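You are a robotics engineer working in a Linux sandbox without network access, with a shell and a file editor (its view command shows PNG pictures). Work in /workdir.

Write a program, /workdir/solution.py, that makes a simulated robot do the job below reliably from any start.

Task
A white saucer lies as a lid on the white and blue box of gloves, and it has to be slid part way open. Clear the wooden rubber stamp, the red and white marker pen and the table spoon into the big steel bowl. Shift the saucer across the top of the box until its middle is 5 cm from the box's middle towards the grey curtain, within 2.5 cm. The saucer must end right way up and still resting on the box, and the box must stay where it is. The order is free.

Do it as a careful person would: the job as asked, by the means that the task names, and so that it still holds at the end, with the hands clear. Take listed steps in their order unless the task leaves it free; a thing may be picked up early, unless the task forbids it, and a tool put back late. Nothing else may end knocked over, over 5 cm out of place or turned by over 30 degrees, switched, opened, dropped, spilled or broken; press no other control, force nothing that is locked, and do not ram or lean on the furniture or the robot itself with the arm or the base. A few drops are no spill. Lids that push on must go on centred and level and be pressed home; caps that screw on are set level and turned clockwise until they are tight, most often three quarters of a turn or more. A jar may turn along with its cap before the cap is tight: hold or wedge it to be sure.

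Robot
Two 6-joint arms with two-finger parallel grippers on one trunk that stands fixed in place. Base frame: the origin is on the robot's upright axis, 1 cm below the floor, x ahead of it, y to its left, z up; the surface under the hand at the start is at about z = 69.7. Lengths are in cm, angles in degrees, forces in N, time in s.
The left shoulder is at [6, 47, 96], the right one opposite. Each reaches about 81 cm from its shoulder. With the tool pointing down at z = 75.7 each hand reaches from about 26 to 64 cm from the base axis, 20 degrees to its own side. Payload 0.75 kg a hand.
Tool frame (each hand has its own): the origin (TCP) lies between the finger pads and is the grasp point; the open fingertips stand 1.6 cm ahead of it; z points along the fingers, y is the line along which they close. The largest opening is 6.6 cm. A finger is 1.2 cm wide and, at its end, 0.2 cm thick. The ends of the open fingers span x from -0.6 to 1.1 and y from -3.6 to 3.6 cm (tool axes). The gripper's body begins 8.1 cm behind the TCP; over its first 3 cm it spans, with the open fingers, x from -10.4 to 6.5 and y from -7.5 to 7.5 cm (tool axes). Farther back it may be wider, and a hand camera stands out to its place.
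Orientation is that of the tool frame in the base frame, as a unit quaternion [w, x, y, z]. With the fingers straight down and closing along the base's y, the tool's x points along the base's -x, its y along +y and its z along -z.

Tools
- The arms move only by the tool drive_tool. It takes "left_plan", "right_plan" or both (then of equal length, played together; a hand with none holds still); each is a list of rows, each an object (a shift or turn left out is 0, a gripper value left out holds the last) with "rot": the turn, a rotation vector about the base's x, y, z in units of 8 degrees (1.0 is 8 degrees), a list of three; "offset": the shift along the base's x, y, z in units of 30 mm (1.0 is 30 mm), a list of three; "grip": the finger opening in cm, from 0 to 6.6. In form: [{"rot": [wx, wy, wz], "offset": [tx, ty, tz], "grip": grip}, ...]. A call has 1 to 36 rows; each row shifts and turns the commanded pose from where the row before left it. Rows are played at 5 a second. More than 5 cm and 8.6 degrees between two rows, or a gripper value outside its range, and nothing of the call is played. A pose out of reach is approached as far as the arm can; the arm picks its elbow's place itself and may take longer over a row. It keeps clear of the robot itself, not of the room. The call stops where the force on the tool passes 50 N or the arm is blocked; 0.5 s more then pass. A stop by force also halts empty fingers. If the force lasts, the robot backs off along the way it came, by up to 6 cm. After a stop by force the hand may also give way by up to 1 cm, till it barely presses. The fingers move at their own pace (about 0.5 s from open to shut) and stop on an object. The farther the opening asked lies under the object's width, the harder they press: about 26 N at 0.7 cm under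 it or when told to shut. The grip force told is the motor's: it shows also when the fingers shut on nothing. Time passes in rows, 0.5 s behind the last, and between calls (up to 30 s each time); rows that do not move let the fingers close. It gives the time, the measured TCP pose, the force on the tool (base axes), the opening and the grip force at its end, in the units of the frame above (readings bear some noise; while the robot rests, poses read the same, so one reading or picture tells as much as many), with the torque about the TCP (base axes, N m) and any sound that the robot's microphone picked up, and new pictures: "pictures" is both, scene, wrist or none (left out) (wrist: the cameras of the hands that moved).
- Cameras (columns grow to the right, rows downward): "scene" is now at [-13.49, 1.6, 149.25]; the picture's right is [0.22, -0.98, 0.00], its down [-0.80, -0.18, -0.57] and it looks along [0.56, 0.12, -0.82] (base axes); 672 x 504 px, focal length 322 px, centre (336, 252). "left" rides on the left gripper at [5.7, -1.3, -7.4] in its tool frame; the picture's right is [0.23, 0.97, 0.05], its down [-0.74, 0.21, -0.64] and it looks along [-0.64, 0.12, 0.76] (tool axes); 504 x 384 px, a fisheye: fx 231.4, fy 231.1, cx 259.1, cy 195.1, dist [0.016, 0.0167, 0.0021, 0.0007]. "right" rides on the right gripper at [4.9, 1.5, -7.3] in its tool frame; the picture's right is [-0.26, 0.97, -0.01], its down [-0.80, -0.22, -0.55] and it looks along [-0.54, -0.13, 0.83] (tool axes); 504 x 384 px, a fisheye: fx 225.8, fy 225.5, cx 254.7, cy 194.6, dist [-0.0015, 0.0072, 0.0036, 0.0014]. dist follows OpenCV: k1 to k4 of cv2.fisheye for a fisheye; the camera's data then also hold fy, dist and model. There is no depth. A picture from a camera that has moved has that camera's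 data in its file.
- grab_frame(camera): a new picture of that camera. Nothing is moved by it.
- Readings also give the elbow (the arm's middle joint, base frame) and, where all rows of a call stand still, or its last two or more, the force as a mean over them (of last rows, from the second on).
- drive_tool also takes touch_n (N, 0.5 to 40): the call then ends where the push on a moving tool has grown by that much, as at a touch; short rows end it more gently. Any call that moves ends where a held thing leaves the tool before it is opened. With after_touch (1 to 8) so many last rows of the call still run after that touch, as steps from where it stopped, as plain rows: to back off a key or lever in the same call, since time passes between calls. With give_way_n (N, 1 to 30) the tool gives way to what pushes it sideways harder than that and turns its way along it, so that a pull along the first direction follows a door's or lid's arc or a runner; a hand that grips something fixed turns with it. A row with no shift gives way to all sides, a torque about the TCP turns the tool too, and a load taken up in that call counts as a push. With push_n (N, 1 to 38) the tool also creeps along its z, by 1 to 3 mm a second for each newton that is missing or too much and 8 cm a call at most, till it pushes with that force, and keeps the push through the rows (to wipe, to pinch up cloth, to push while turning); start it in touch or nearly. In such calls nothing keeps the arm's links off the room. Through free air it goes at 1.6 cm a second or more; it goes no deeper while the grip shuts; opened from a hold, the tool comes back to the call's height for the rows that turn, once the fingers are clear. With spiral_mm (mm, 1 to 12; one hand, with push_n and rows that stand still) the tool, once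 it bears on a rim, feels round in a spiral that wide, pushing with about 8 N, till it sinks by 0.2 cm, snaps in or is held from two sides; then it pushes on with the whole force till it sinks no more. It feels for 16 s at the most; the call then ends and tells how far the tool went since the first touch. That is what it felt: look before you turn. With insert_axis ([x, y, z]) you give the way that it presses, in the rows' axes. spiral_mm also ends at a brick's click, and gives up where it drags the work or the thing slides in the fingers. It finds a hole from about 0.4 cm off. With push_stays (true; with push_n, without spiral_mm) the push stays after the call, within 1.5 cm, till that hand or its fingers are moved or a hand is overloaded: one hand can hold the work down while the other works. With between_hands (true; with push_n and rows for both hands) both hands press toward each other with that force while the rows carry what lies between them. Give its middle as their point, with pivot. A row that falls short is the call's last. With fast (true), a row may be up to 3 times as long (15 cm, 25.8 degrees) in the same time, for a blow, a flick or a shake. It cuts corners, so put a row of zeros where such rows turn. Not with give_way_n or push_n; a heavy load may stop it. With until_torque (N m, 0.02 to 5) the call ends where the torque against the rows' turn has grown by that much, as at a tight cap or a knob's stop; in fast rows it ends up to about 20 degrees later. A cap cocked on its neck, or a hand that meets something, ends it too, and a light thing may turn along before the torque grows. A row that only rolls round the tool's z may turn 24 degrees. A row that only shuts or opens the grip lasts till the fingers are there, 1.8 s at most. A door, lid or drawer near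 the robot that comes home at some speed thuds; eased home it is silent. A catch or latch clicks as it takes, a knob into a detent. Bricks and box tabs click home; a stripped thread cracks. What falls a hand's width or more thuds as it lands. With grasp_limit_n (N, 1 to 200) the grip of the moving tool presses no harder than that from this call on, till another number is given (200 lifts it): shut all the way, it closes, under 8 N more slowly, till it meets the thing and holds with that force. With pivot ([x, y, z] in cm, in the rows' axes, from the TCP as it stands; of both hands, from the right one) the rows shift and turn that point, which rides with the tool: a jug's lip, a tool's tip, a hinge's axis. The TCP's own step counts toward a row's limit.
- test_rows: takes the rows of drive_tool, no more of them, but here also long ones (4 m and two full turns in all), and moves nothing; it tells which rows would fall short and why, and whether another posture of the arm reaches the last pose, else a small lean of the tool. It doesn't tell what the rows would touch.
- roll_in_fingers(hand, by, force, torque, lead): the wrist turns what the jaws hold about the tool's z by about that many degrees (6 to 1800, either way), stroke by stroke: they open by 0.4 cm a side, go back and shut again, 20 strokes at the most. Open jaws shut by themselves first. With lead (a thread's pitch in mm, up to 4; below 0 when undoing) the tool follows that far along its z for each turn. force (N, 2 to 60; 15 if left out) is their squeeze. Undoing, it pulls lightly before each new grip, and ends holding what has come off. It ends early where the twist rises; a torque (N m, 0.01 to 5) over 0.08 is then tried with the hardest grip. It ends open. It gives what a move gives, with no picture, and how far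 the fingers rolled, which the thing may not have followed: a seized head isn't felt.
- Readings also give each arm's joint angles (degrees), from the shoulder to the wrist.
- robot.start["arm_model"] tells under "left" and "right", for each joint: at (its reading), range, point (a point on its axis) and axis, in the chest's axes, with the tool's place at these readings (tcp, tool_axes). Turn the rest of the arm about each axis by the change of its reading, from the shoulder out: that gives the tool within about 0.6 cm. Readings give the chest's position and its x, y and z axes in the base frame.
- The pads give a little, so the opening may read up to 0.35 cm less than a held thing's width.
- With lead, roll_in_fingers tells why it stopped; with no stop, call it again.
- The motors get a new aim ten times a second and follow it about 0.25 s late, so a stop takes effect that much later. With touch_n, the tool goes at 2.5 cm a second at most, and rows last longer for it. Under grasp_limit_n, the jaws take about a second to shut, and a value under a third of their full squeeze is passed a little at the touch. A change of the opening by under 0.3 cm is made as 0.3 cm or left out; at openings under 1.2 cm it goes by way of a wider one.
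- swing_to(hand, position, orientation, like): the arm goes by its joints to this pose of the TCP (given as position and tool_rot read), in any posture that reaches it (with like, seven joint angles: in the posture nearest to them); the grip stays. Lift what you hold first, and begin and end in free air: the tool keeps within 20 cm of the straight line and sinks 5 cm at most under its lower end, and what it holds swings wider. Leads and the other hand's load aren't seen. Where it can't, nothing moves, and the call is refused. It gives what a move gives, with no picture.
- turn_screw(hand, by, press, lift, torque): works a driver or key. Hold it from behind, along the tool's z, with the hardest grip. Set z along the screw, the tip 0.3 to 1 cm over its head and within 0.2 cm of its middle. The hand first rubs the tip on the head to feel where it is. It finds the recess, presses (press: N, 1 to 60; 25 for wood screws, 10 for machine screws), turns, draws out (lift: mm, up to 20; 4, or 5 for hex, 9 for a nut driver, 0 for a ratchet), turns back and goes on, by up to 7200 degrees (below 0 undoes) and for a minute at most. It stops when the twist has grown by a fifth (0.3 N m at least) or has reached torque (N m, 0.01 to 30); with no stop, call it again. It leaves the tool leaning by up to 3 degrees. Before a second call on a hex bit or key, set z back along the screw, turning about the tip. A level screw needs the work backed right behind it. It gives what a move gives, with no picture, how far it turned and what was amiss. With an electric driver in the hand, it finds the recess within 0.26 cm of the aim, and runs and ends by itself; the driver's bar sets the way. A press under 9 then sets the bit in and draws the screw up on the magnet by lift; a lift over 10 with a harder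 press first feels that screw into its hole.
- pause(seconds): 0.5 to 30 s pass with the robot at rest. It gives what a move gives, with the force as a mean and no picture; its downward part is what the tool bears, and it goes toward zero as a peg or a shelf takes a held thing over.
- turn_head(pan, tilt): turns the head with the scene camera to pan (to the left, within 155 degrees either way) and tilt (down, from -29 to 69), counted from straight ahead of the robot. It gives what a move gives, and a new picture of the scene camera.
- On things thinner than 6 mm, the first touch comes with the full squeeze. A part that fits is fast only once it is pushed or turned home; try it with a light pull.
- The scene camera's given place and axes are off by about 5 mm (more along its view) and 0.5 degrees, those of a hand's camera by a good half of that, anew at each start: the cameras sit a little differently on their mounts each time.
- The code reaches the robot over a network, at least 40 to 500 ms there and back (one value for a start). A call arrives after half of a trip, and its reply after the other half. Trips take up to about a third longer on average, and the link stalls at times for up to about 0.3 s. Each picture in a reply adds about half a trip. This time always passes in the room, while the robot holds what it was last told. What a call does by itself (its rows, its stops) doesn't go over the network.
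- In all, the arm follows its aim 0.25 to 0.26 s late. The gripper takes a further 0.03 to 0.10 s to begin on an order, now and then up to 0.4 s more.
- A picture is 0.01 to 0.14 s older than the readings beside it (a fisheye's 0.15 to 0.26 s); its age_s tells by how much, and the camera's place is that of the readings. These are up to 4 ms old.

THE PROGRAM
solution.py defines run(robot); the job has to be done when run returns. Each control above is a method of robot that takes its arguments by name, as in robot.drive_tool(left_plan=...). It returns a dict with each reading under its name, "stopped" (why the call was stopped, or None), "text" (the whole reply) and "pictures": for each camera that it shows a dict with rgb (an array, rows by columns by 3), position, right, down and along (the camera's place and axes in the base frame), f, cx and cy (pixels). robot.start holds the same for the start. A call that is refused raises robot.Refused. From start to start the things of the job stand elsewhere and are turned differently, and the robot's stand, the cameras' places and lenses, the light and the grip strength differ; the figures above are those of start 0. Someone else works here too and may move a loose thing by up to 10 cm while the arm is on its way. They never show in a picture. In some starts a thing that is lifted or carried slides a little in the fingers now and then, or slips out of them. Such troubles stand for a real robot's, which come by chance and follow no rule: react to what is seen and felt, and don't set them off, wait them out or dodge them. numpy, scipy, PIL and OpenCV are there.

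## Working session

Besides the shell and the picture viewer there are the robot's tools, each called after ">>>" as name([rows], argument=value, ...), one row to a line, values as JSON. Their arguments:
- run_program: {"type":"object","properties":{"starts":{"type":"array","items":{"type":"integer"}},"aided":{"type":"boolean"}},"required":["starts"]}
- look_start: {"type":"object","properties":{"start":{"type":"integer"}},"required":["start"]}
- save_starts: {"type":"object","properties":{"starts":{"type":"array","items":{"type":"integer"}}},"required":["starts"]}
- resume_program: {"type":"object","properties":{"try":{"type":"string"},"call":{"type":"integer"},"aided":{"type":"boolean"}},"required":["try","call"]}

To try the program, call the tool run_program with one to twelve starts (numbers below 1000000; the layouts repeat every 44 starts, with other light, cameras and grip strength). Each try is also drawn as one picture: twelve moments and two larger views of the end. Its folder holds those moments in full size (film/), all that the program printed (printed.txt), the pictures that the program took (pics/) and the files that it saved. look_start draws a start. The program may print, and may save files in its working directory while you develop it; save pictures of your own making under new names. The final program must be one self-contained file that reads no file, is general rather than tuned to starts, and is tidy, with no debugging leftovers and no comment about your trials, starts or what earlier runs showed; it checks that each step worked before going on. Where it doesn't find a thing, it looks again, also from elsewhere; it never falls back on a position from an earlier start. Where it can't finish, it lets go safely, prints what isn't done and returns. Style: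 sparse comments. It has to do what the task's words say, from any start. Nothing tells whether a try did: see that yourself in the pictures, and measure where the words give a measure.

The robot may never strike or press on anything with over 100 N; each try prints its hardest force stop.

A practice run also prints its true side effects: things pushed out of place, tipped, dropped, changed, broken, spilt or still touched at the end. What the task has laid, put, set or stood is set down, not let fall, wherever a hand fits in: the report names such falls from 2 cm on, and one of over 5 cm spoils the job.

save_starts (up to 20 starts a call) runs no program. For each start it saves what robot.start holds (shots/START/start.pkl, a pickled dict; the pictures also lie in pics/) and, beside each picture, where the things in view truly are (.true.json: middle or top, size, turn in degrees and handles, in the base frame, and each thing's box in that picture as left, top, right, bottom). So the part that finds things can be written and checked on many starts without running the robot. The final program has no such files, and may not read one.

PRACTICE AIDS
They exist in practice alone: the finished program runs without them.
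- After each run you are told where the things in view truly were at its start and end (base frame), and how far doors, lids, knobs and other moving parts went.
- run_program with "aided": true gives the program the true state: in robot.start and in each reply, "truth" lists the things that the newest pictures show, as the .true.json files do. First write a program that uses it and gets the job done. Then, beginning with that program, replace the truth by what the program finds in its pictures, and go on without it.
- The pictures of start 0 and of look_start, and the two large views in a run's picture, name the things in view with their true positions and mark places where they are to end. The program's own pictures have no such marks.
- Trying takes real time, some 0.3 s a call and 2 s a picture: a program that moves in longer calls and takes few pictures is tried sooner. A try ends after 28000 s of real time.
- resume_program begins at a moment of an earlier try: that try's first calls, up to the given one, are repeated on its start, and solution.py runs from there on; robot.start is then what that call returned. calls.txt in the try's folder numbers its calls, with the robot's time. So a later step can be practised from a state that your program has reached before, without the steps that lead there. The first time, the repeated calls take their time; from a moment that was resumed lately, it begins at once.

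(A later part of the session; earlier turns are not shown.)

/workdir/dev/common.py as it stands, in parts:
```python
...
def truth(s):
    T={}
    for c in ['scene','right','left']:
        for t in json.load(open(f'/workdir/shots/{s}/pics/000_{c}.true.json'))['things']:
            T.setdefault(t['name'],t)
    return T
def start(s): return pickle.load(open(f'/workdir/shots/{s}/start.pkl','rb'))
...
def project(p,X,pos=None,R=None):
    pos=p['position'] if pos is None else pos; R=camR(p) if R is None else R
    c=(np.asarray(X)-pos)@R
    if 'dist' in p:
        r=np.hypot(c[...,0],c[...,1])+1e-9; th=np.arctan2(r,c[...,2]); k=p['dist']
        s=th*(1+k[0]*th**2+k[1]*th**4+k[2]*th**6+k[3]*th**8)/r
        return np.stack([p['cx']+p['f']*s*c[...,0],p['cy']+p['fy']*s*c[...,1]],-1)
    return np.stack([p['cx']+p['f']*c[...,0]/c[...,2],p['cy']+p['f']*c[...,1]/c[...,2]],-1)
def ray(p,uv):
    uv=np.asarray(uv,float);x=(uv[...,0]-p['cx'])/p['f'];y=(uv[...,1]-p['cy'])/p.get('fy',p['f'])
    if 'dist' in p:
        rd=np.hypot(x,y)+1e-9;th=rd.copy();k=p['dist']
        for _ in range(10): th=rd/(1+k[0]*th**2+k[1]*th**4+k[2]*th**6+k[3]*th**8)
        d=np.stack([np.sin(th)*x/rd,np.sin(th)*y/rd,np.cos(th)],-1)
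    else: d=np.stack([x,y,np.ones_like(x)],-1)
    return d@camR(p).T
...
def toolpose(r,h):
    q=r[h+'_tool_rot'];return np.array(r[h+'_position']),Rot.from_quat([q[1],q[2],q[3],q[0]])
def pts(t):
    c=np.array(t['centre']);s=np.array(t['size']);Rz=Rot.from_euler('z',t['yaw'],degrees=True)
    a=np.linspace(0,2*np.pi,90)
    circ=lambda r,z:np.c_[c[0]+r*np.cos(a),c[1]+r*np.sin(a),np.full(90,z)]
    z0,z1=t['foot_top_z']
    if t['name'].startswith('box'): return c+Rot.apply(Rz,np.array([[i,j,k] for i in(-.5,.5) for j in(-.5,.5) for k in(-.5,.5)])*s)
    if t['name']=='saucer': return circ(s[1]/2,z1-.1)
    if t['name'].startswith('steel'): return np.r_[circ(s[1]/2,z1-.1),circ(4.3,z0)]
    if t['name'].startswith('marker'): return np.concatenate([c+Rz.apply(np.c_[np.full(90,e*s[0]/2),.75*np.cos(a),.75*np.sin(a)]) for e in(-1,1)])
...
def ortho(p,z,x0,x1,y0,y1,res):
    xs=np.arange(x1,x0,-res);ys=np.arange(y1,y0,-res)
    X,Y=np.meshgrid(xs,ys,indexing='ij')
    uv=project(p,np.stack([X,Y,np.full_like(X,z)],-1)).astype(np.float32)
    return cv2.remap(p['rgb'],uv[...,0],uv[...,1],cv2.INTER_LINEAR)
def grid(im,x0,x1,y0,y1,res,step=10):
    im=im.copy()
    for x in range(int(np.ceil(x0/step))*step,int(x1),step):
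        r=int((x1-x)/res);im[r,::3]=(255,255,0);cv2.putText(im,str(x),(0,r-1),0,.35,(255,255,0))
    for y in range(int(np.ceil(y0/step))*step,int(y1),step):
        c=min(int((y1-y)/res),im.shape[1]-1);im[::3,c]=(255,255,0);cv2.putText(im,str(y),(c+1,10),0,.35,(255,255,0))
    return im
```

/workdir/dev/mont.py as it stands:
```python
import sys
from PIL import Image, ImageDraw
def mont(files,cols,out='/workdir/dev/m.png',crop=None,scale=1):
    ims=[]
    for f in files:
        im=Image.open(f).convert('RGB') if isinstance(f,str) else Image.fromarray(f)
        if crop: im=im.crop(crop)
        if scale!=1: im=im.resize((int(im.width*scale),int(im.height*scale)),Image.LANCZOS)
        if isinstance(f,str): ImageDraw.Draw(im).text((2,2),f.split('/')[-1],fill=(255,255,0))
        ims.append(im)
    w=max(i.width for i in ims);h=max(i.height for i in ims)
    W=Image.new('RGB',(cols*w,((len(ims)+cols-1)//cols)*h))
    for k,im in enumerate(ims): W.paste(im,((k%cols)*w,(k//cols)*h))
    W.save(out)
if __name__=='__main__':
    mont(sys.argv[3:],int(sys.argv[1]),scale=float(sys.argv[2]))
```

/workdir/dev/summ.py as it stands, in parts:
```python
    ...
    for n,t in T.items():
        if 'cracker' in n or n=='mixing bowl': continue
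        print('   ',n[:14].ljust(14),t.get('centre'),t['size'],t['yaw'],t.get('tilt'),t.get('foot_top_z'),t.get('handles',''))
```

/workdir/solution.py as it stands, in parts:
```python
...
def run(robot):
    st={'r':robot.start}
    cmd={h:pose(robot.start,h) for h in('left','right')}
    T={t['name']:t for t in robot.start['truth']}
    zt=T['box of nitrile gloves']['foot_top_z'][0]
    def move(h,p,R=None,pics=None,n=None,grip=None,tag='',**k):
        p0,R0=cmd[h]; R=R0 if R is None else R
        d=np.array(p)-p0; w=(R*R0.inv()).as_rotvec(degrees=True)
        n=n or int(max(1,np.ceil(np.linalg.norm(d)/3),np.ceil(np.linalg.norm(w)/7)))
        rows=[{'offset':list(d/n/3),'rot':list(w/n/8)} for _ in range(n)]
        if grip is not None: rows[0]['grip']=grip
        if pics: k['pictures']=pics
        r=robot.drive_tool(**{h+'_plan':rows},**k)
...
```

View /workdir/dev/m.png

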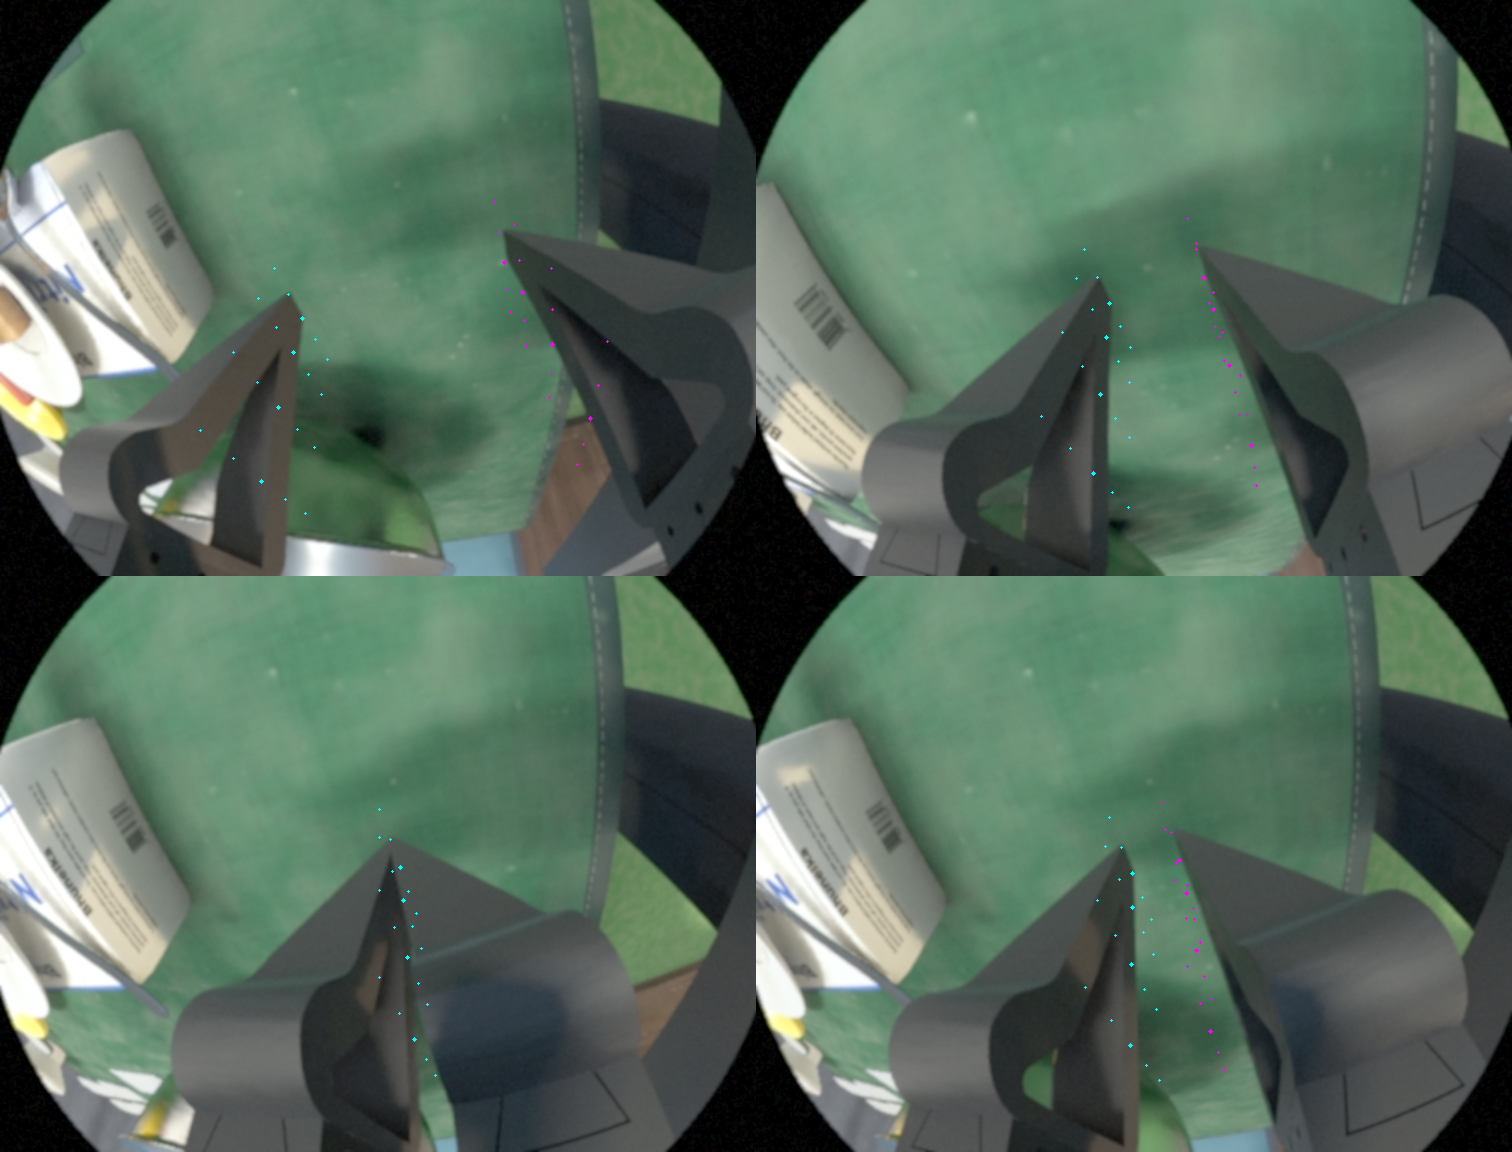

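```bash
cd /workdir/dev; python3 - <<'E'
from common import *
from scipy.optimize import least_squares
np.set_printoptions(precision=2,suppress=True,linewidth=200)
L=pickle.load(open('../runs/003_start3/log.pkl','rb'));T=truth(3)
Rr=[r for h,r in L if 'right' in r['pictures']];Rr=[Rr[i] for i in (0,8,11,12)]
def tri(px,sg):
    def res(X):
        o=[]
        for r,u in zip(Rr,px):
            if u is None: continue
            tcp,R=toolpose(r,'right')
            o+=list(project(r['pictures']['right'],tcp+R.apply(X+[0,sg*r['right_opening']/2,0]))-np.array(u)/1.5)
        return o
    o=least_squares(res,[1.,0,0]);return o.x,np.std(o.fun).round(1)
print('tip+',tri([(291,294),None,(391,264),(367,270)],-1))
print('tipR',tri([(504,231),None,(391,264),(419,253)],1))
print('inner',tri([(198,418),None,(338,397),(301,404)],-1))
print('outer',tri([(118,428),None,(262,410),(215,411)],-1))
print('innerR',tri([(650,312),None,(405,385),(482,366)],1))
print('outerR',tri([(745,274),None,(560,338),(627,322)],1))
print('ear',tri([(110,480),None,(302,475),(236,475)],-1))
print('earO',tri([(60,470),None,(172,475),(134,475)],-1))
print('back',tri([(282,570),None,(420,570),(384,570)],-1))
# bowl outside profile
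p=Rr[0]['pictures']['right'];c=np.array([42.7,11.9])
for u in [(330,428),(370,450),(400,475),(420,500),(435,530),(442,558)]:
    d=ray(p,np.array(u)/1.5);o=p['position'];t=((c-o[:2])@d[:2])/(d[:2]@d[:2]);X=o+t*d
    print(u,np.linalg.norm(X[:2]-c).round(2),(X[2]-69.1).round(2),'slope',(d[2]/np.linalg.norm(d[:2])).round(2))
# tips over starts
for s in range(8):
    st=start(s);o=[]
    for h in('left','right'):
        p=st['pictures'][h];tcp,R=toolpose(st,h)
        for y in(-3.3,3.3):
            X,Y=np.meshgrid(np.arange(2.5,-1.5,-.025),y+np.arange(-1.5,1.5,.025),indexing='ij')
            uv=project(p,tcp+np.stack([X,Y,X*0+1.6],-1)@R.as_matrix().T).astype(np.float32)
            im=cv2.remap((255*(p['rgb']/255)**.6).astype(np.uint8),uv[...,0],uv[...,1],cv2.INTER_LINEAR)
            im[::4,60]=255;im[60,::4]=255;im[100,::4]=255
            o.append(im)
    A=np.hstack(o) if s==0 else np.vstack([A,np.hstack(o)])
from mont import mont
mont([A[:640],A[640:]],2)
E
```

```text
tip+ (array([0.91, 0.02, 1.73]), np.float64(0.2))
tipR (array([1.14, 0.1 , 1.38]), np.float64(0.9))
inner (array([ 1.39, -0.95, -3.23]), np.float64(0.5))
outer (array([ 2.75, -1.37, -4.39]), np.float64(1.4))
innerR (array([ 2.45,  0.59, -4.17]), np.float64(3.8))
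outerR (array([ 2.46,  2.58, -4.15]), np.float64(3.2))
ear (array([ 2.92, -0.49, -5.49]), np.float64(1.6))
earO (array([ 2.91, -2.38, -5.45]), np.float64(0.7))
back (array([-2.05, -0.47, -5.53]), np.float64(0.8))
(330, 428) 0.32 -4.64 slope -0.64
(370, 450) 4.61 -1.95 slope -0.56
(400, 475) 7.48 1.27 slope -0.47
(420, 500) 9.12 4.18 slope -0.38
(435, 530) 10.13 7.23 slope -0.28
(442, 558) 10.44 9.76 slope -0.19
```

View /workdir/dev/m.png

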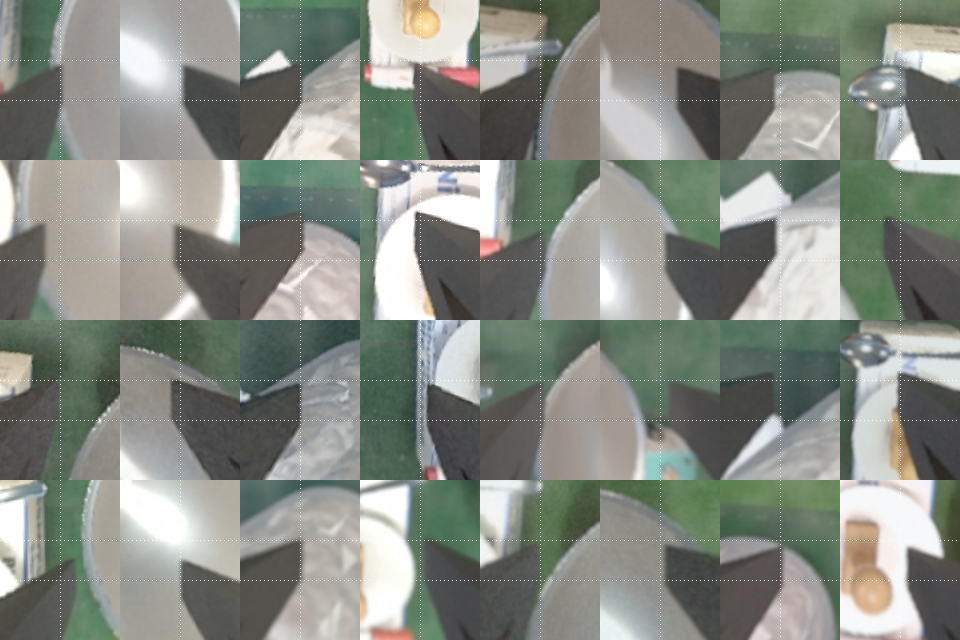

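```bash
cd /workdir/dev; python3 - <<'E'
from common import *
from mont import mont
L=pickle.load(open('../runs/002_start0/log.pkl','rb'))
P=[r['pictures']['right'] for h,r in L if 'right' in r['pictures']]
ims=[]
a=(26,50,-21,1,.04)
for i in (3,5,7): ims.append(grid(ortho(P[i],76.85,*a),*a,step=2))
mont(ims,3)
E
```

```text
Traceback (most recent call last):
  File "<stdin>", line 7, in <module>
  File "/workdir/dev/common.py", line 49, in grid
    r=int((x1-x)/res);im[r,::3]=(255,255,0);cv2.putText(im,str(x),(0,r-1),0,.35,(255,255,0))
                      ~~^^^^^^^
IndexError: index 600 is out of bounds for axis 0 with size 600
```

View /workdir/dev/m.png

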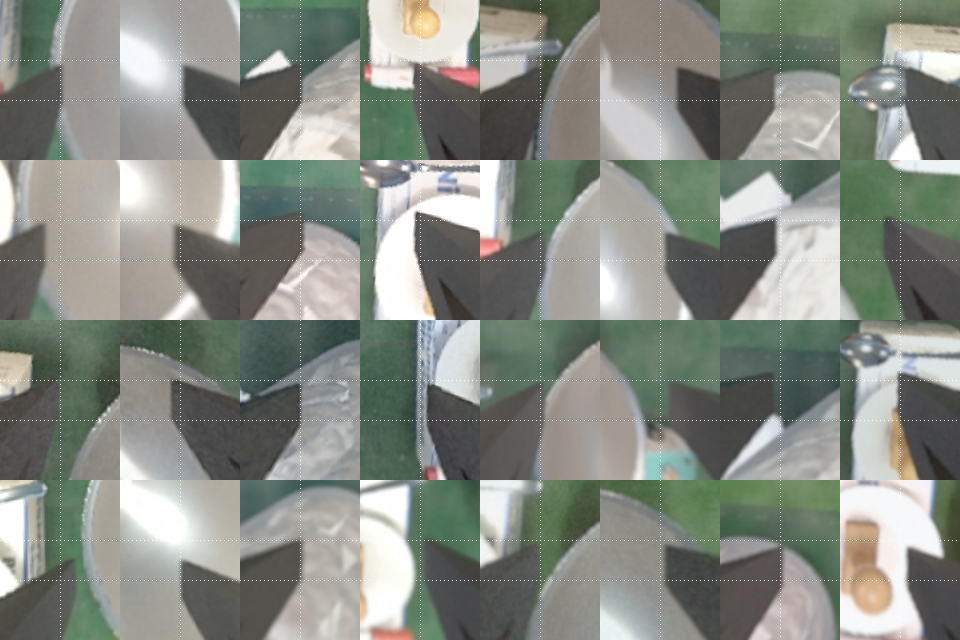

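```bash
cd /workdir/dev; sed -i 's|r=int((x1-x)/res);|r=min(int((x1-x)/res),im.shape[0]-1);|' common.py; python3 - <<'E'
from common import *
from mont import mont
L=pickle.load(open('../runs/002_start0/log.pkl','rb'))
P=[r['pictures']['right'] for h,r in L if 'right' in r['pictures']]
ims=[]
a=(26,50,-21,1,.04)
for i in (3,5,7): ims.append(grid(ortho(P[i],76.85,*a),*a,step=2))
mont(ims,3)
E
```

```text
(no output)
```

View /workdir/dev/m.png

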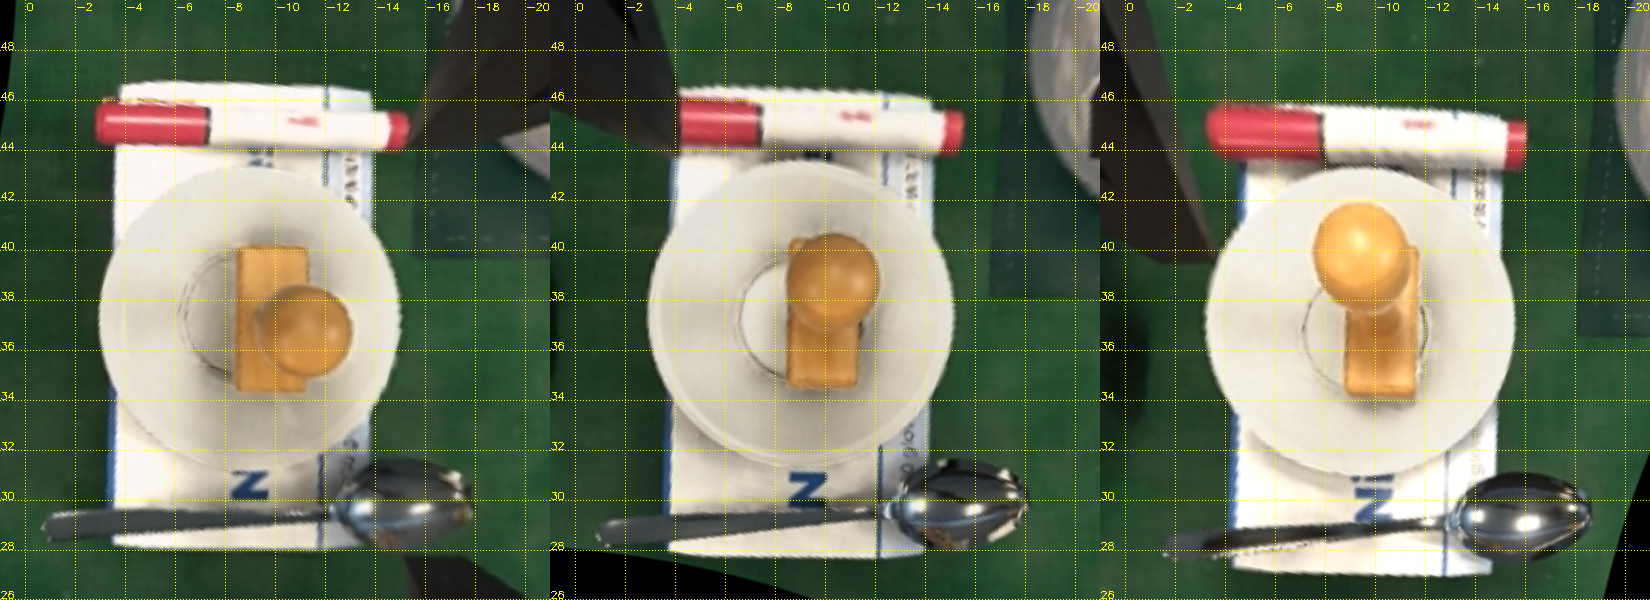

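```bash
cd /workdir/dev; cat > p1_vision.py <<'E'
"""Clear the stamp, marker and spoon into the steel bowl, then slide the saucer part way open."""
from dataclasses import dataclass, replace

import cv2
import numpy as np
from scipy.spatial.transform import Rotation

# Nominal sizes in cm; their common scale and the table's height are measured at run time.
BOX = np.array([20.5, 11.6, 6.3])
SAUCER_R, SAUCER_H = 6.05, 1.65
BOWL_R = np.array([4.3, 7.0, 9.0, 10.7, 12.2])
BOWL_H = np.array([0.4, 2.0, 4.2, 7.0, 11.8])
TUB_FOOT_R, TUB_R, TUB_H = 9.5, 12.3, 23.0
KNOB_R, KNOB_H = 1.45, 5.95

EDGE_BINS = 12
CLOTH, SOLID, RED, WOOD, WHITE, METAL = range(EDGE_BINS, EDGE_BINS + 6)


def heading(deg):
    return np.array([np.cos(np.radians(deg)), np.sin(np.radians(deg))])


def bearing(v):
    return np.degrees(np.arctan2(v[1], v[0]))


def turned(xy, deg):
    c, s = heading(deg)
    return np.asarray(xy, float) @ np.array([[c, s], [-s, c]])


def wrap(deg, period=360):
    return (deg + period / 2) % period - period / 2


def norm(v):
    return np.linalg.norm(v, axis=-1)


def ramp(v, low, high):
    return np.clip((v - low) / (high - low), 0, 1)


def span(reach, step):
    n = int(round(reach / step))
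    return np.arange(-n, n + 1) * step


# ---------------------------------------------------------------- how the things look
# A model is a table of rows (x, y, z, weight, cue); the cue is a colour class or,
# below EDGE_BINS, the direction of an edge's normal.

def patch(xy, z, cue, weight):
    xy = np.asarray(xy, float)
    one = np.ones(len(xy))
    return np.c_[xy, z * one, weight / len(xy) * one, cue * one]


def outline(xy, z, weight):
    along = np.gradient(np.asarray(xy, float), axis=0)
    return patch(xy, z, (bearing(along.T) + 90) % 180 / 180 * EDGE_BINS % EDGE_BINS, weight)


def oval(rx, n, x=0.0, ry=None, arc=(0, 360)):
    a = arc[0] + (np.arange(n) + 0.5) / n * (arc[1] - arc[0])
    return heading(a).T * [rx, ry or rx] + [x, 0]


def line(a, b, n):
    return np.linspace(a, b, n)


def mirrored(xy):
    return np.r_[xy, xy * [1, -1]]


def frame(a, b, n):
    return np.r_[mirrored(line((-a, b), (a, b), n)), line((a, -b), (a, b), n), line((-a, -b), (-a, b), n)]


def sides(xy, z, weight):
    return np.r_[outline(xy, z, weight / 2), outline(xy * [1, -1], z, weight / 2)]


def box_model():
    a, b, h = 10.0, 5.65, BOX[2]
    return np.r_[sides(line((-a, b), (a, b), 14), h, 0.3),
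                 outline(line((a, -b), (a, b), 8), h, 0.15), outline(line((-a, -b), (-a, b), 8), h, 0.15),
                 patch(frame(a - 0.6, b - 0.6, 7), h, SOLID, 0.15), patch(frame(a - 0.6, b - 0.6, 4), 1, SOLID, 0.05),
                 patch(frame(a + 1, b + 1, 7), h, CLOTH, 0.15), patch(frame(a + 1, b + 1, 4), 0, CLOTH, 0.05)]


def marker_model():
    z = 0.85
    cap, body = line((2.3, 0.4), (6, 0.4), 5), line((-5.1, 0.35), (1.3, 0.35), 6)
    return np.r_[patch(mirrored(cap), z, RED, 0.3), patch([(-6.05, -0.25), (-6.05, 0.25)], z, RED, 0.15),
                 patch(mirrored(body), z, WHITE, 0.15), patch(mirrored(cap + [0, 0.85]), z, RED, -0.2),
                 sides(cap + [0, 0.45], z, 0.14), sides(body + [0, 0.45], z, 0.1),
                 sides(line((-6.2, 0.7), (-5.8, 0.7), 2), z, 0.06),
                 np.concatenate([outline([(x, -0.3), (x, 0.3)], z, 0.025) for x in (-6.45, -5.6, 1.8, 6.45)])]


def spoon_model():
    x = np.linspace(-8.3, 2.5, 13)
    half = np.interp(x, [-8.3, -7, 1, 2.5], [0.55, 0.6, 0.3, 0.33])
    z = np.interp(x, [-9, -2.5, 2.5], [0.8, 0.8, 0.8])
    around = np.r_[oval(3.8, 10, 6.05, 2.7, (-130, 130)), mirrored(np.c_[x, half + 0.8][::2]), [(-9.9, 0)]]
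    return np.r_[sides(np.c_[x, half], z, 0.35), outline(oval(2.95, 16, 6.05, 1.85, (-160, 160)), 1.0, 0.27),
                 outline(oval(0.5, 3, -8.5, arc=(110, 250)), z[0], 0.03),
                 patch(np.c_[x, 0 * x], z, METAL, 0.17), patch(oval(2.0, 10, 6.05, 1.1), 0.7, METAL, 0.18),
                 patch(around, 0.8, METAL, -0.3)]


def stamp_model():
    return np.r_[outline(oval(KNOB_R, 16), KNOB_H, 0.25), patch(oval(KNOB_R - 0.4, 8), KNOB_H, WOOD, 0.35),
                 patch(oval(KNOB_R + 0.6, 10), KNOB_H, WOOD, -0.25),
                 sides(line((-2.5, 1.4), (2.5, 1.4), 6), 1.8, 0.15),
                 outline(line((2.85, -1), (2.85, 1), 3), 1.8, 0.05), outline(line((-2.85, -1), (-2.85, 1), 3), 1.8, 0.05),
                 patch(frame(2.4, 1.0, 3), 1.8, WOOD, 0.35), patch(frame(3.7, 2.2, 4), 1.5, WOOD, -0.25)]


def fallen_stamp_model():
    z, knob = 1.45, 2.25
    block = frame(0.45, 2.4, 4) - [2.6, 0]
    beside = mirrored(np.array([(-0.7, 2.3), (-2.6, 3.7), (-4.7, 1), (-4.7, 2.5), (0, 1.8)]))
    return np.r_[outline(oval(KNOB_R, 10, knob, arc=(-130, 130)), z, 0.2),
                 outline(line((-3.6, -2.5), (-3.6, 2.5), 5), z, 0.1), sides(line((-3.3, 2.9), (-2.1, 2.9), 2), z, 0.08),
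                 patch(oval(KNOB_R - 0.4, 8, knob), z, WOOD, 0.25), patch(block, z, WOOD, 0.3),
                 patch(line((-1.5, 0), (0.5, 0), 3), z, WOOD, 0.12),
                 patch(np.r_[oval(KNOB_R + 0.6, 8, knob, arc=(-120, 120)), beside], z, WOOD, -0.5)]


def tub_model():
    wall = [patch(oval(TUB_FOOT_R - 1 + (TUB_R - TUB_FOOT_R) * k, 14), TUB_H * k, SOLID, 0.12) for k in (0.05, 0.3, 0.6)]
    return np.r_[outline(oval(TUB_FOOT_R, 20, arc=(70, 250)), 0.3, 0.3), outline(oval(TUB_R, 30), TUB_H, 0.2),
                 np.concatenate(wall), patch(oval(TUB_FOOT_R + 1.2, 12, arc=(90, 220)), 0, CLOTH, 0.14)]


MODELS = {
    'box': box_model(), 'marker': marker_model(), 'spoon': spoon_model(), 'tub': tub_model(),
    'stamp': stamp_model(), 'fallen stamp': fallen_stamp_model(),
    'saucer': np.r_[outline(oval(SAUCER_R, 48), SAUCER_H, 0.7), patch(oval(SAUCER_R - 0.7, 24), SAUCER_H, WHITE, 0.3)],
    'bowl': np.r_[outline(oval(BOWL_R[-1], 60), BOWL_H[-1], 0.6), patch(oval(BOWL_R[-1] - 1, 30), BOWL_H[-1], SOLID, 0.25),
                  patch(oval(BOWL_R[-1] + 1, 30), BOWL_H[-1], CLOTH, 0.15)],
}


@dataclass
class Sighting:
    model: str
    xy: np.ndarray
    z: float  # of the surface that it rests on
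    yaw: float = 0.0
    score: float = 0.0


class View:
    """One picture, in which models are looked for on level planes."""

    def __init__(self, picture, shift=0.0):
        self.lens = picture
        self.position = np.asarray(picture['position'], float) + shift
        self.axes = np.array([picture['right'], picture['down'], picture['along']], float).T
        self.rgb = cv2.GaussianBlur(np.asarray(picture['rgb'], np.float32), (0, 0), 0.6)
        self.shown = np.ones(self.rgb.shape[:2], np.float32)
        darkest, brightest = self.rgb.min(2), self.rgb.max(2)
        pale = self.rgb[(darkest > 0.7 * brightest) & (darkest > 90) & (brightest < 250)]
        if len(pale) > 200:
            self.rgb /= np.median(pale / pale.mean(1, keepdims=True), axis=0)

    def project(self, points):
        lens = self.lens
        c = (np.asarray(points) - self.position) @ self.axes
        if 'dist' in lens:
            r = norm(c[..., :2]) + 1e-9
            angle = np.arctan2(r, c[..., 2])
            gain = angle * np.polyval([*lens['dist'][::-1], 1], angle ** 2) / r
        else:
            gain = 1 / np.maximum(c[..., 2], 1e-3)
        pixels = c[..., :2] * gain[..., None] * [lens['f'], lens.get('fy', lens['f'])]
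        return (pixels + [lens['cx'], lens['cy']]).astype(np.float32)

    def hide(self, points):
        hull = cv2.convexHull(np.round(self.project(points)).astype(np.int32))
        cv2.fillConvexPoly(self.shown, hull, 0)

    def cues(self, low, size, z, cell, slack):
        """Edge and colour maps of a level plane, indexed [cue, x, y]."""
        x, y = np.meshgrid(*(low[i] + cell * np.arange(size[i]) for i in (0, 1)), indexing='ij')
        pixels = self.project(np.stack([x, y, np.full_like(x, z)], -1))
        rgb = cv2.remap(self.rgb, pixels, None, cv2.INTER_LINEAR, borderMode=cv2.BORDER_REPLICATE)
        shown = cv2.remap(self.shown, pixels, None, cv2.INTER_NEAREST)

        r, g, b = np.log(rgb + 6).transpose(2, 0, 1)
        cloth = ramp(g - r, 0.15, 0.33) * ramp(g - b, -0.08, 0.05)
        red = ramp(r - g, 0.25, 0.5) * ramp(r - g - 1.8 * (g - b), 0, 0.2)
        wood = ramp(r - b, 0.25, 0.45) * ramp(g - b, 0.12, 0.25) * ramp(r - g, -0.02, 0.06) * (1 - red)
        plain = (1 - cloth) * (1 - red) * (1 - wood)
        light = rgb.min(2)
        light = light / max(np.percentile(light, 97), 100)
        colours = [cloth, 1 - cloth, red, wood, plain * ramp(light, 0.45, 0.7), plain * ramp(-light, -0.75, -0.5)]

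        pixel = (self.position[2] - z) / self.lens['f'] / cell
        sigma = max(0.7, 0.5 * pixel)
        smooth = cv2.GaussianBlur(np.sqrt(rgb + 10), (0, 0), sigma) * 100 * max(1.0, pixel)
        dy, dx = (cv2.Sobel(smooth, cv2.CV_32F, i, 1 - i, scale=1 / 8) for i in (1, 0))
        best = np.hypot(dx, dy).argmax(2)[..., None]
        dx, dy = (np.take_along_axis(d, best, 2)[..., 0] for d in (dx, dy))
        edge = (cv2.Canny(dy.astype(np.int16), dx.astype(np.int16), 8, 22, L2gradient=True) > 0) & (shown > 0)
        normal = np.degrees(np.arctan2(dy, dx))
        edges = []
        for k in range(EDGE_BINS):
            fits = edge & (np.abs(wrap(normal - k * 180 / EDGE_BINS, 180)) < 18)
            far = cv2.distanceTransform((~fits).astype(np.uint8), cv2.DIST_L2, 5)
            edges.append(np.exp(-0.5 * (np.minimum(far, 100) * cell / slack) ** 2))
        colours = [cv2.GaussianBlur(c * shown, (0, 0), 0.5 * slack / cell) for c in colours]
        return np.array(edges + colours, np.float32)

    def scan(self, name, centre, reach, step, trials):
        """The best place of a model near centre for each trial (z, scale, yaw)."""
        model, eye = MODELS[name], self.position
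        shifts = [span(r, step) for r in np.broadcast_to(reach, 2)]
        level = np.mean([z + scale * model[:, 2].mean() for z, scale, _ in trials])

        def spots(z, scale, yaw):
            xy = centre + turned(model[:, :2] * scale, yaw)
            zoom = (eye[2] - level) / (eye[2] - z - model[:, 2:3] * scale)
            return [eye[i] + (xy[:, i:i + 1] + shifts[i] - eye[i]) * zoom for i in (0, 1)]

        places = [spots(*trial) for trial in trials]
        cell = min(step, 0.25)
        low = np.min([[p.min() for p in place] for place in places], 0) - 1
        high = np.max([[p.max() for p in place] for place in places], 0) + 1
        slack = max(step, 1.2 * (eye[2] - level) / self.lens['f'], 0.15)
        cues = self.cues(low, np.ceil((high - low) / cell).astype(int), level, cell, slack)
        found = []
        for (z, _, yaw), place in zip(trials, places):
            cue = np.where(model[:, 4] < EDGE_BINS, np.round(model[:, 4] + yaw / 180 * EDGE_BINS) % EDGE_BINS, model[:, 4])
            rows, cols = (np.round((place[i] - low[i]) / cell).astype(int) for i in (0, 1))
            values = cues[cue.astype(int)[:, None, None], rows[:, :, None], cols[:, None, :]]
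            score = np.tensordot(model[:, 3].astype(np.float32), values, 1)
            i, j = np.unravel_index(score.argmax(), score.shape)
            found.append(Sighting(name, centre + np.array([shifts[0][i], shifts[1][j]]), z, yaw, float(score[i, j])))
        return found

    def find(self, guess, scale, reach, turn=0):
        """Look for a model within reach (cm) and turn (degrees) of a guess: coarsely, then finely."""
        for reach, step, turns in ((reach, 0.4, span(turn, 5)), (0.8, 0.07, span(min(turn, 5), 1))):
            trials = [(guess.z, scale, guess.yaw + t) for t in turns]
            guess = best_of(self.scan(guess.model, guess.xy, reach, step, trials))
        return guess


def best_of(sightings):
    return max(sightings, key=lambda s: s.score)
E
cat > t1.py <<'E'
from common import *
from p1_vision import *
import time,sys
np.set_printoptions(precision=1,suppress=True,linewidth=200,sign=' ',floatmode='fixed')
N={'box':'box of nitrile gloves','marker':'marker pen','spoon':'spoon','stamp':'rubber stamp','saucer':'saucer','bowl':'mixing bowl'}
SC={n:[] for n in N}
for s in range(20):
    T=truth(s);v=View(start(s)['pictures']['scene']);b=T[N['box']];sc=b['size'][0]/20.5;z0,z1=b['foot_top_z'];o=[]
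    t0=time.time()
    for n in N:
        t=T[N[n]];c=np.array(t.get('centre',t.get('top')))[:2]
        z=z0 if n in('box','bowl') else z1+(0.6 if n=='stamp' else 0)
        f=v.find(Sighting(n,np.array([45.,0]),z,0),sc,(25,30),{'box':20,'saucer':0,'bowl':0,'stamp':90}.get(n,180))
        ss=sc*(1+span(.08,.005));r=v.scan(n,f.xy,.6,.07,[(z,k,f.yaw) for k in ss]);SC[n].append(ss[np.argmax([q.score for q in r])]/sc)
        o.append(f'{n} {f.xy-c} {wrap(f.yaw-t["yaw"],180 if n=="stamp" else 360) if n not in("bowl","saucer") else 0:3.0f} {f.score:.2f}')
    print(s,*o,round(time.time()-t0))
for n in N: print(n,np.mean(SC[n]).round(3),np.std(SC[n]).round(3))
E
python3 t1.py
```

```text
Traceback (most recent call last):
  File "/workdir/dev/t1.py", line 13, in <module>
    f=v.find(Sighting(n,np.array([45.,0]),z,0),sc,(25,30),{'box':20,'saucer':0,'bowl':0,'stamp':90}.get(n,180))
  File "/workdir/dev/p1_vision.py", line 251, in find
    guess = best_of(self.scan(guess.model, guess.xy, reach, step, trials))
                    ~~~~~~~~~^^^^^^^^^^^^^^^^^^^^^^^^^^^^^^^^^^^^^^^^^^^^
  File "/workdir/dev/p1_vision.py", line 236, in scan
    cues = self.cues(low, np.ceil((high - low) / cell).astype(int), level, cell, slack)
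  File "/workdir/dev/p1_vision.py", line 207, in cues
    dy, dx = (cv2.Sobel(smooth, cv2.CV_32F, i, 1 - i, scale=1 / 8) for i in (1, 0))
    ^^^^^^
  File "/workdir/dev/p1_vision.py", line 207, in <genexpr>
    dy, dx = (cv2.Sobel(smooth, cv2.CV_32F, i, 1 - i, scale=1 / 8) for i in (1, 0))
              ~~~~~~~~~^^^^^^^^^^^^^^^^^^^^^^^^^^^^^^^^^^^^^^^^^^^
cv2.error: OpenCV(4.12.0) /io/opencv/modules/imgproc/src/filter.simd.hpp:3096: error: (-213:The function/feature is not implemented) Unsupported combination of buffer format (=22), and destination format (=21) in function 'getLinearColumnFilter'
```

```bash
cd /workdir/dev; sed -i 's/cv2.Sobel(smooth, cv2.CV_32F/cv2.Sobel(smooth, -1/' p1_vision.py; python3 t1.py
```

```text
0 box [ 0.6  0.1]  -1 0.74 marker [ 0.4  0.0]   1 0.75 spoon [ 0.2  0.0]   3 0.76 stamp [ 0.1  0.2]  -6 0.93 saucer [ 0.8  0.1]   0 0.84 bowl [-0.2 -0.0]   0 0.78 2
1 box [-1.1  0.2]   1 0.66 marker [ 1.1  0.6]   0 0.64 spoon [ 0.3 -0.1]   4 0.76 stamp [ 1.1  0.3]   4 0.94 saucer [ 0.7  0.8]   0 0.84 bowl [ 0.2  0.0]   0 0.80 2
2 box [ 0.4  0.1]   0 0.61 marker [ 0.6 -0.0]  -1 0.63 spoon [ 0.1  0.3]  -3 0.67 stamp [ 0.1  0.1]  -2 0.88 saucer [ 0.3  0.7]   0 0.75 bowl [-0.4  0.2]   0 0.69 2
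3 box [-0.5 -0.2]  -2 0.79 marker [-0.4 -0.2]  -1 0.73 spoon [-0.3 -0.2]   2 0.68 stamp [-0.7  0.0]  -1 0.95 saucer [-0.4 -0.0]   0 0.84 bowl [-0.2 -0.2]   0 0.83 2
4 box [-0.1  0.9]   0 0.64 marker [ 0.8  0.7]  -2 0.66 spoon [ 0.2  1.3]   4 0.64 stamp [ 1.0  0.8]  -1 0.93 saucer [ 0.4  1.3]   0 0.78 bowl [ 0.1  0.6]   0 0.78 2
5 box [-0.1 -0.3]  -2 0.71 marker [ 0.0 -0.4]   1 0.80 spoon [ 0.1 -0.4]   2 0.77 stamp [-0.1 -0.1]  -6 0.97 saucer [ 0.3  0.2]   0 0.86 bowl [ 0.2  0.0]   0 0.76 2
6 box [-1.0 -0.8]  -2 0.63 marker [ 1.6 -1.3]  -3 0.78 spoon [ 0.7 -1.0]   5 0.69 stamp [ 1.3 -1.2] -11 0.90 saucer [ 1.5 -1.3]   0 0.83 bowl [ 0.8 -0.1]   0 0.74 2
7 box [ 1.1 -0.4]  -2 0.68 marker [ 1.0 -0.7]  -3 0.68 spoon [ 0.3 -0.6]   2 0.76 stamp [ 0.5 -0.4]  -3 0.89 saucer [ 0.7  0.2]   0 0.80 bowl [ 0.3 -0.5]   0 0.72 2
8 box [ 1.3 -1.1]  -1 0.70 marker [ 0.8 -1.3]   0 0.72 spoon [ 0.8 -1.3]   3 0.65 stamp [ 1.4 -1.2]  -3 0.93 saucer [ 1.2 -0.7]   0 0.85 bowl [ 0.7 -0.5]   0 0.70 2
9 box [ 0.8  0.3]  -1 0.67 marker [ 0.7  0.3]   1 0.77 spoon [ 0.7  0.2]   3 0.72 stamp [ 0.5  0.4]  -4 0.96 saucer [ 1.3  0.3]   0 0.86 bowl [ 0.7  1.1]   0 0.74 2
10 box [ 0.2 -1.0]  -2 0.65 marker [ 0.1 -1.1]  -4 0.63 spoon [-0.0 -0.6]   5 0.67 stamp [ 0.7 -0.9]  -1 0.89 saucer [-0.1 -0.5]   0 0.74 bowl [-0.3 -0.5]   0 0.71 2
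11 box [ 1.7 -0.2]   1 0.60 marker [ 1.4 -0.3]   3 0.65 spoon [ 1.1  0.3]   4 0.63 stamp [ 1.2  0.0]   0 0.70 saucer [ 1.7  0.2]   0 0.69 bowl [ 0.8  0.4]   0 0.69 2
12 box [ 0.7 -0.7]   0 0.72 marker [ 0.5 -0.6]   2 0.65 spoon [ 0.3 -0.4]  -1 0.74 stamp [ 0.5 -0.6]  -5 0.88 saucer [ 0.9 -0.8]   0 0.84 bowl [ 0.3 -0.4]   0 0.83 2
13 box [ 0.2 -0.4]  -3 0.75 marker [ 0.3 -0.6]  -1 0.77 spoon [-0.2 -0.4]  -3 0.78 stamp [-0.4 -0.3]   0 0.94 saucer [ 0.3 -0.8]   0 0.85 bowl [-0.2  0.2]   0 0.72 2
14 box [-0.7  0.6]   0 0.67 marker [-0.2  0.6]  -1 0.71 spoon [-0.5  0.5]   2 0.70 stamp [-0.1  0.7]  -2 0.96 saucer [-0.1  1.1]   0 0.83 bowl [-0.6  1.2]   0 0.82 2
15 box [ 3.0 -1.0]  -1 0.65 marker [ 3.0 -1.2]  -5 0.67 spoon [ 2.1 -0.5]   5 0.59 stamp [ 3.0 -0.9]  -1 0.92 saucer [ 2.3 -0.4]   0 0.79 bowl [ 1.5 -0.6]   0 0.76 2
16 box [ 1.0  0.6]   0 0.71 marker [ 1.0  0.6]   0 0.72 spoon [ 0.5  0.3]   2 0.76 stamp [ 0.5  0.6]   1 0.93 saucer [ 0.8  1.0]   0 0.84 bowl [ 0.2  0.3]   0 0.77 2
17 box [ 0.5  0.8]   1 0.70 marker [ 1.0  0.8]   1 0.80 spoon [ 0.7  0.6]   3 0.73 stamp [ 0.6  1.0]  -1 0.96 saucer [ 1.2  0.6]   0 0.90 bowl [ 0.5  1.6]   0 0.72 2
18 box [-0.8 -0.2]  -3 0.64 marker [-2.2 -0.1] -11 0.57 spoon [ 34.2 -11.2]  81 0.68 stamp [-1.1 -0.2]   1 0.76 saucer [-1.2 -0.2]   0 0.67 bowl [-0.8 -0.1]   0 0.77 2
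19 box [ 1.0 -0.2]   0 0.76 marker [ 0.7 -0.1]   1 0.75 spoon [ 0.8 -0.3]   4 0.74 stamp [ 1.3 -0.1]  -2 0.94 saucer [ 1.2  0.2]   0 0.86 bowl [ 0.4  0.1]   0 0.84 2
box 1.031 0.019
marker 1.026 0.027
spoon 1.001 0.03
stamp 0.997 0.042
saucer 1.042 0.008
bowl 1.02 0.014
```

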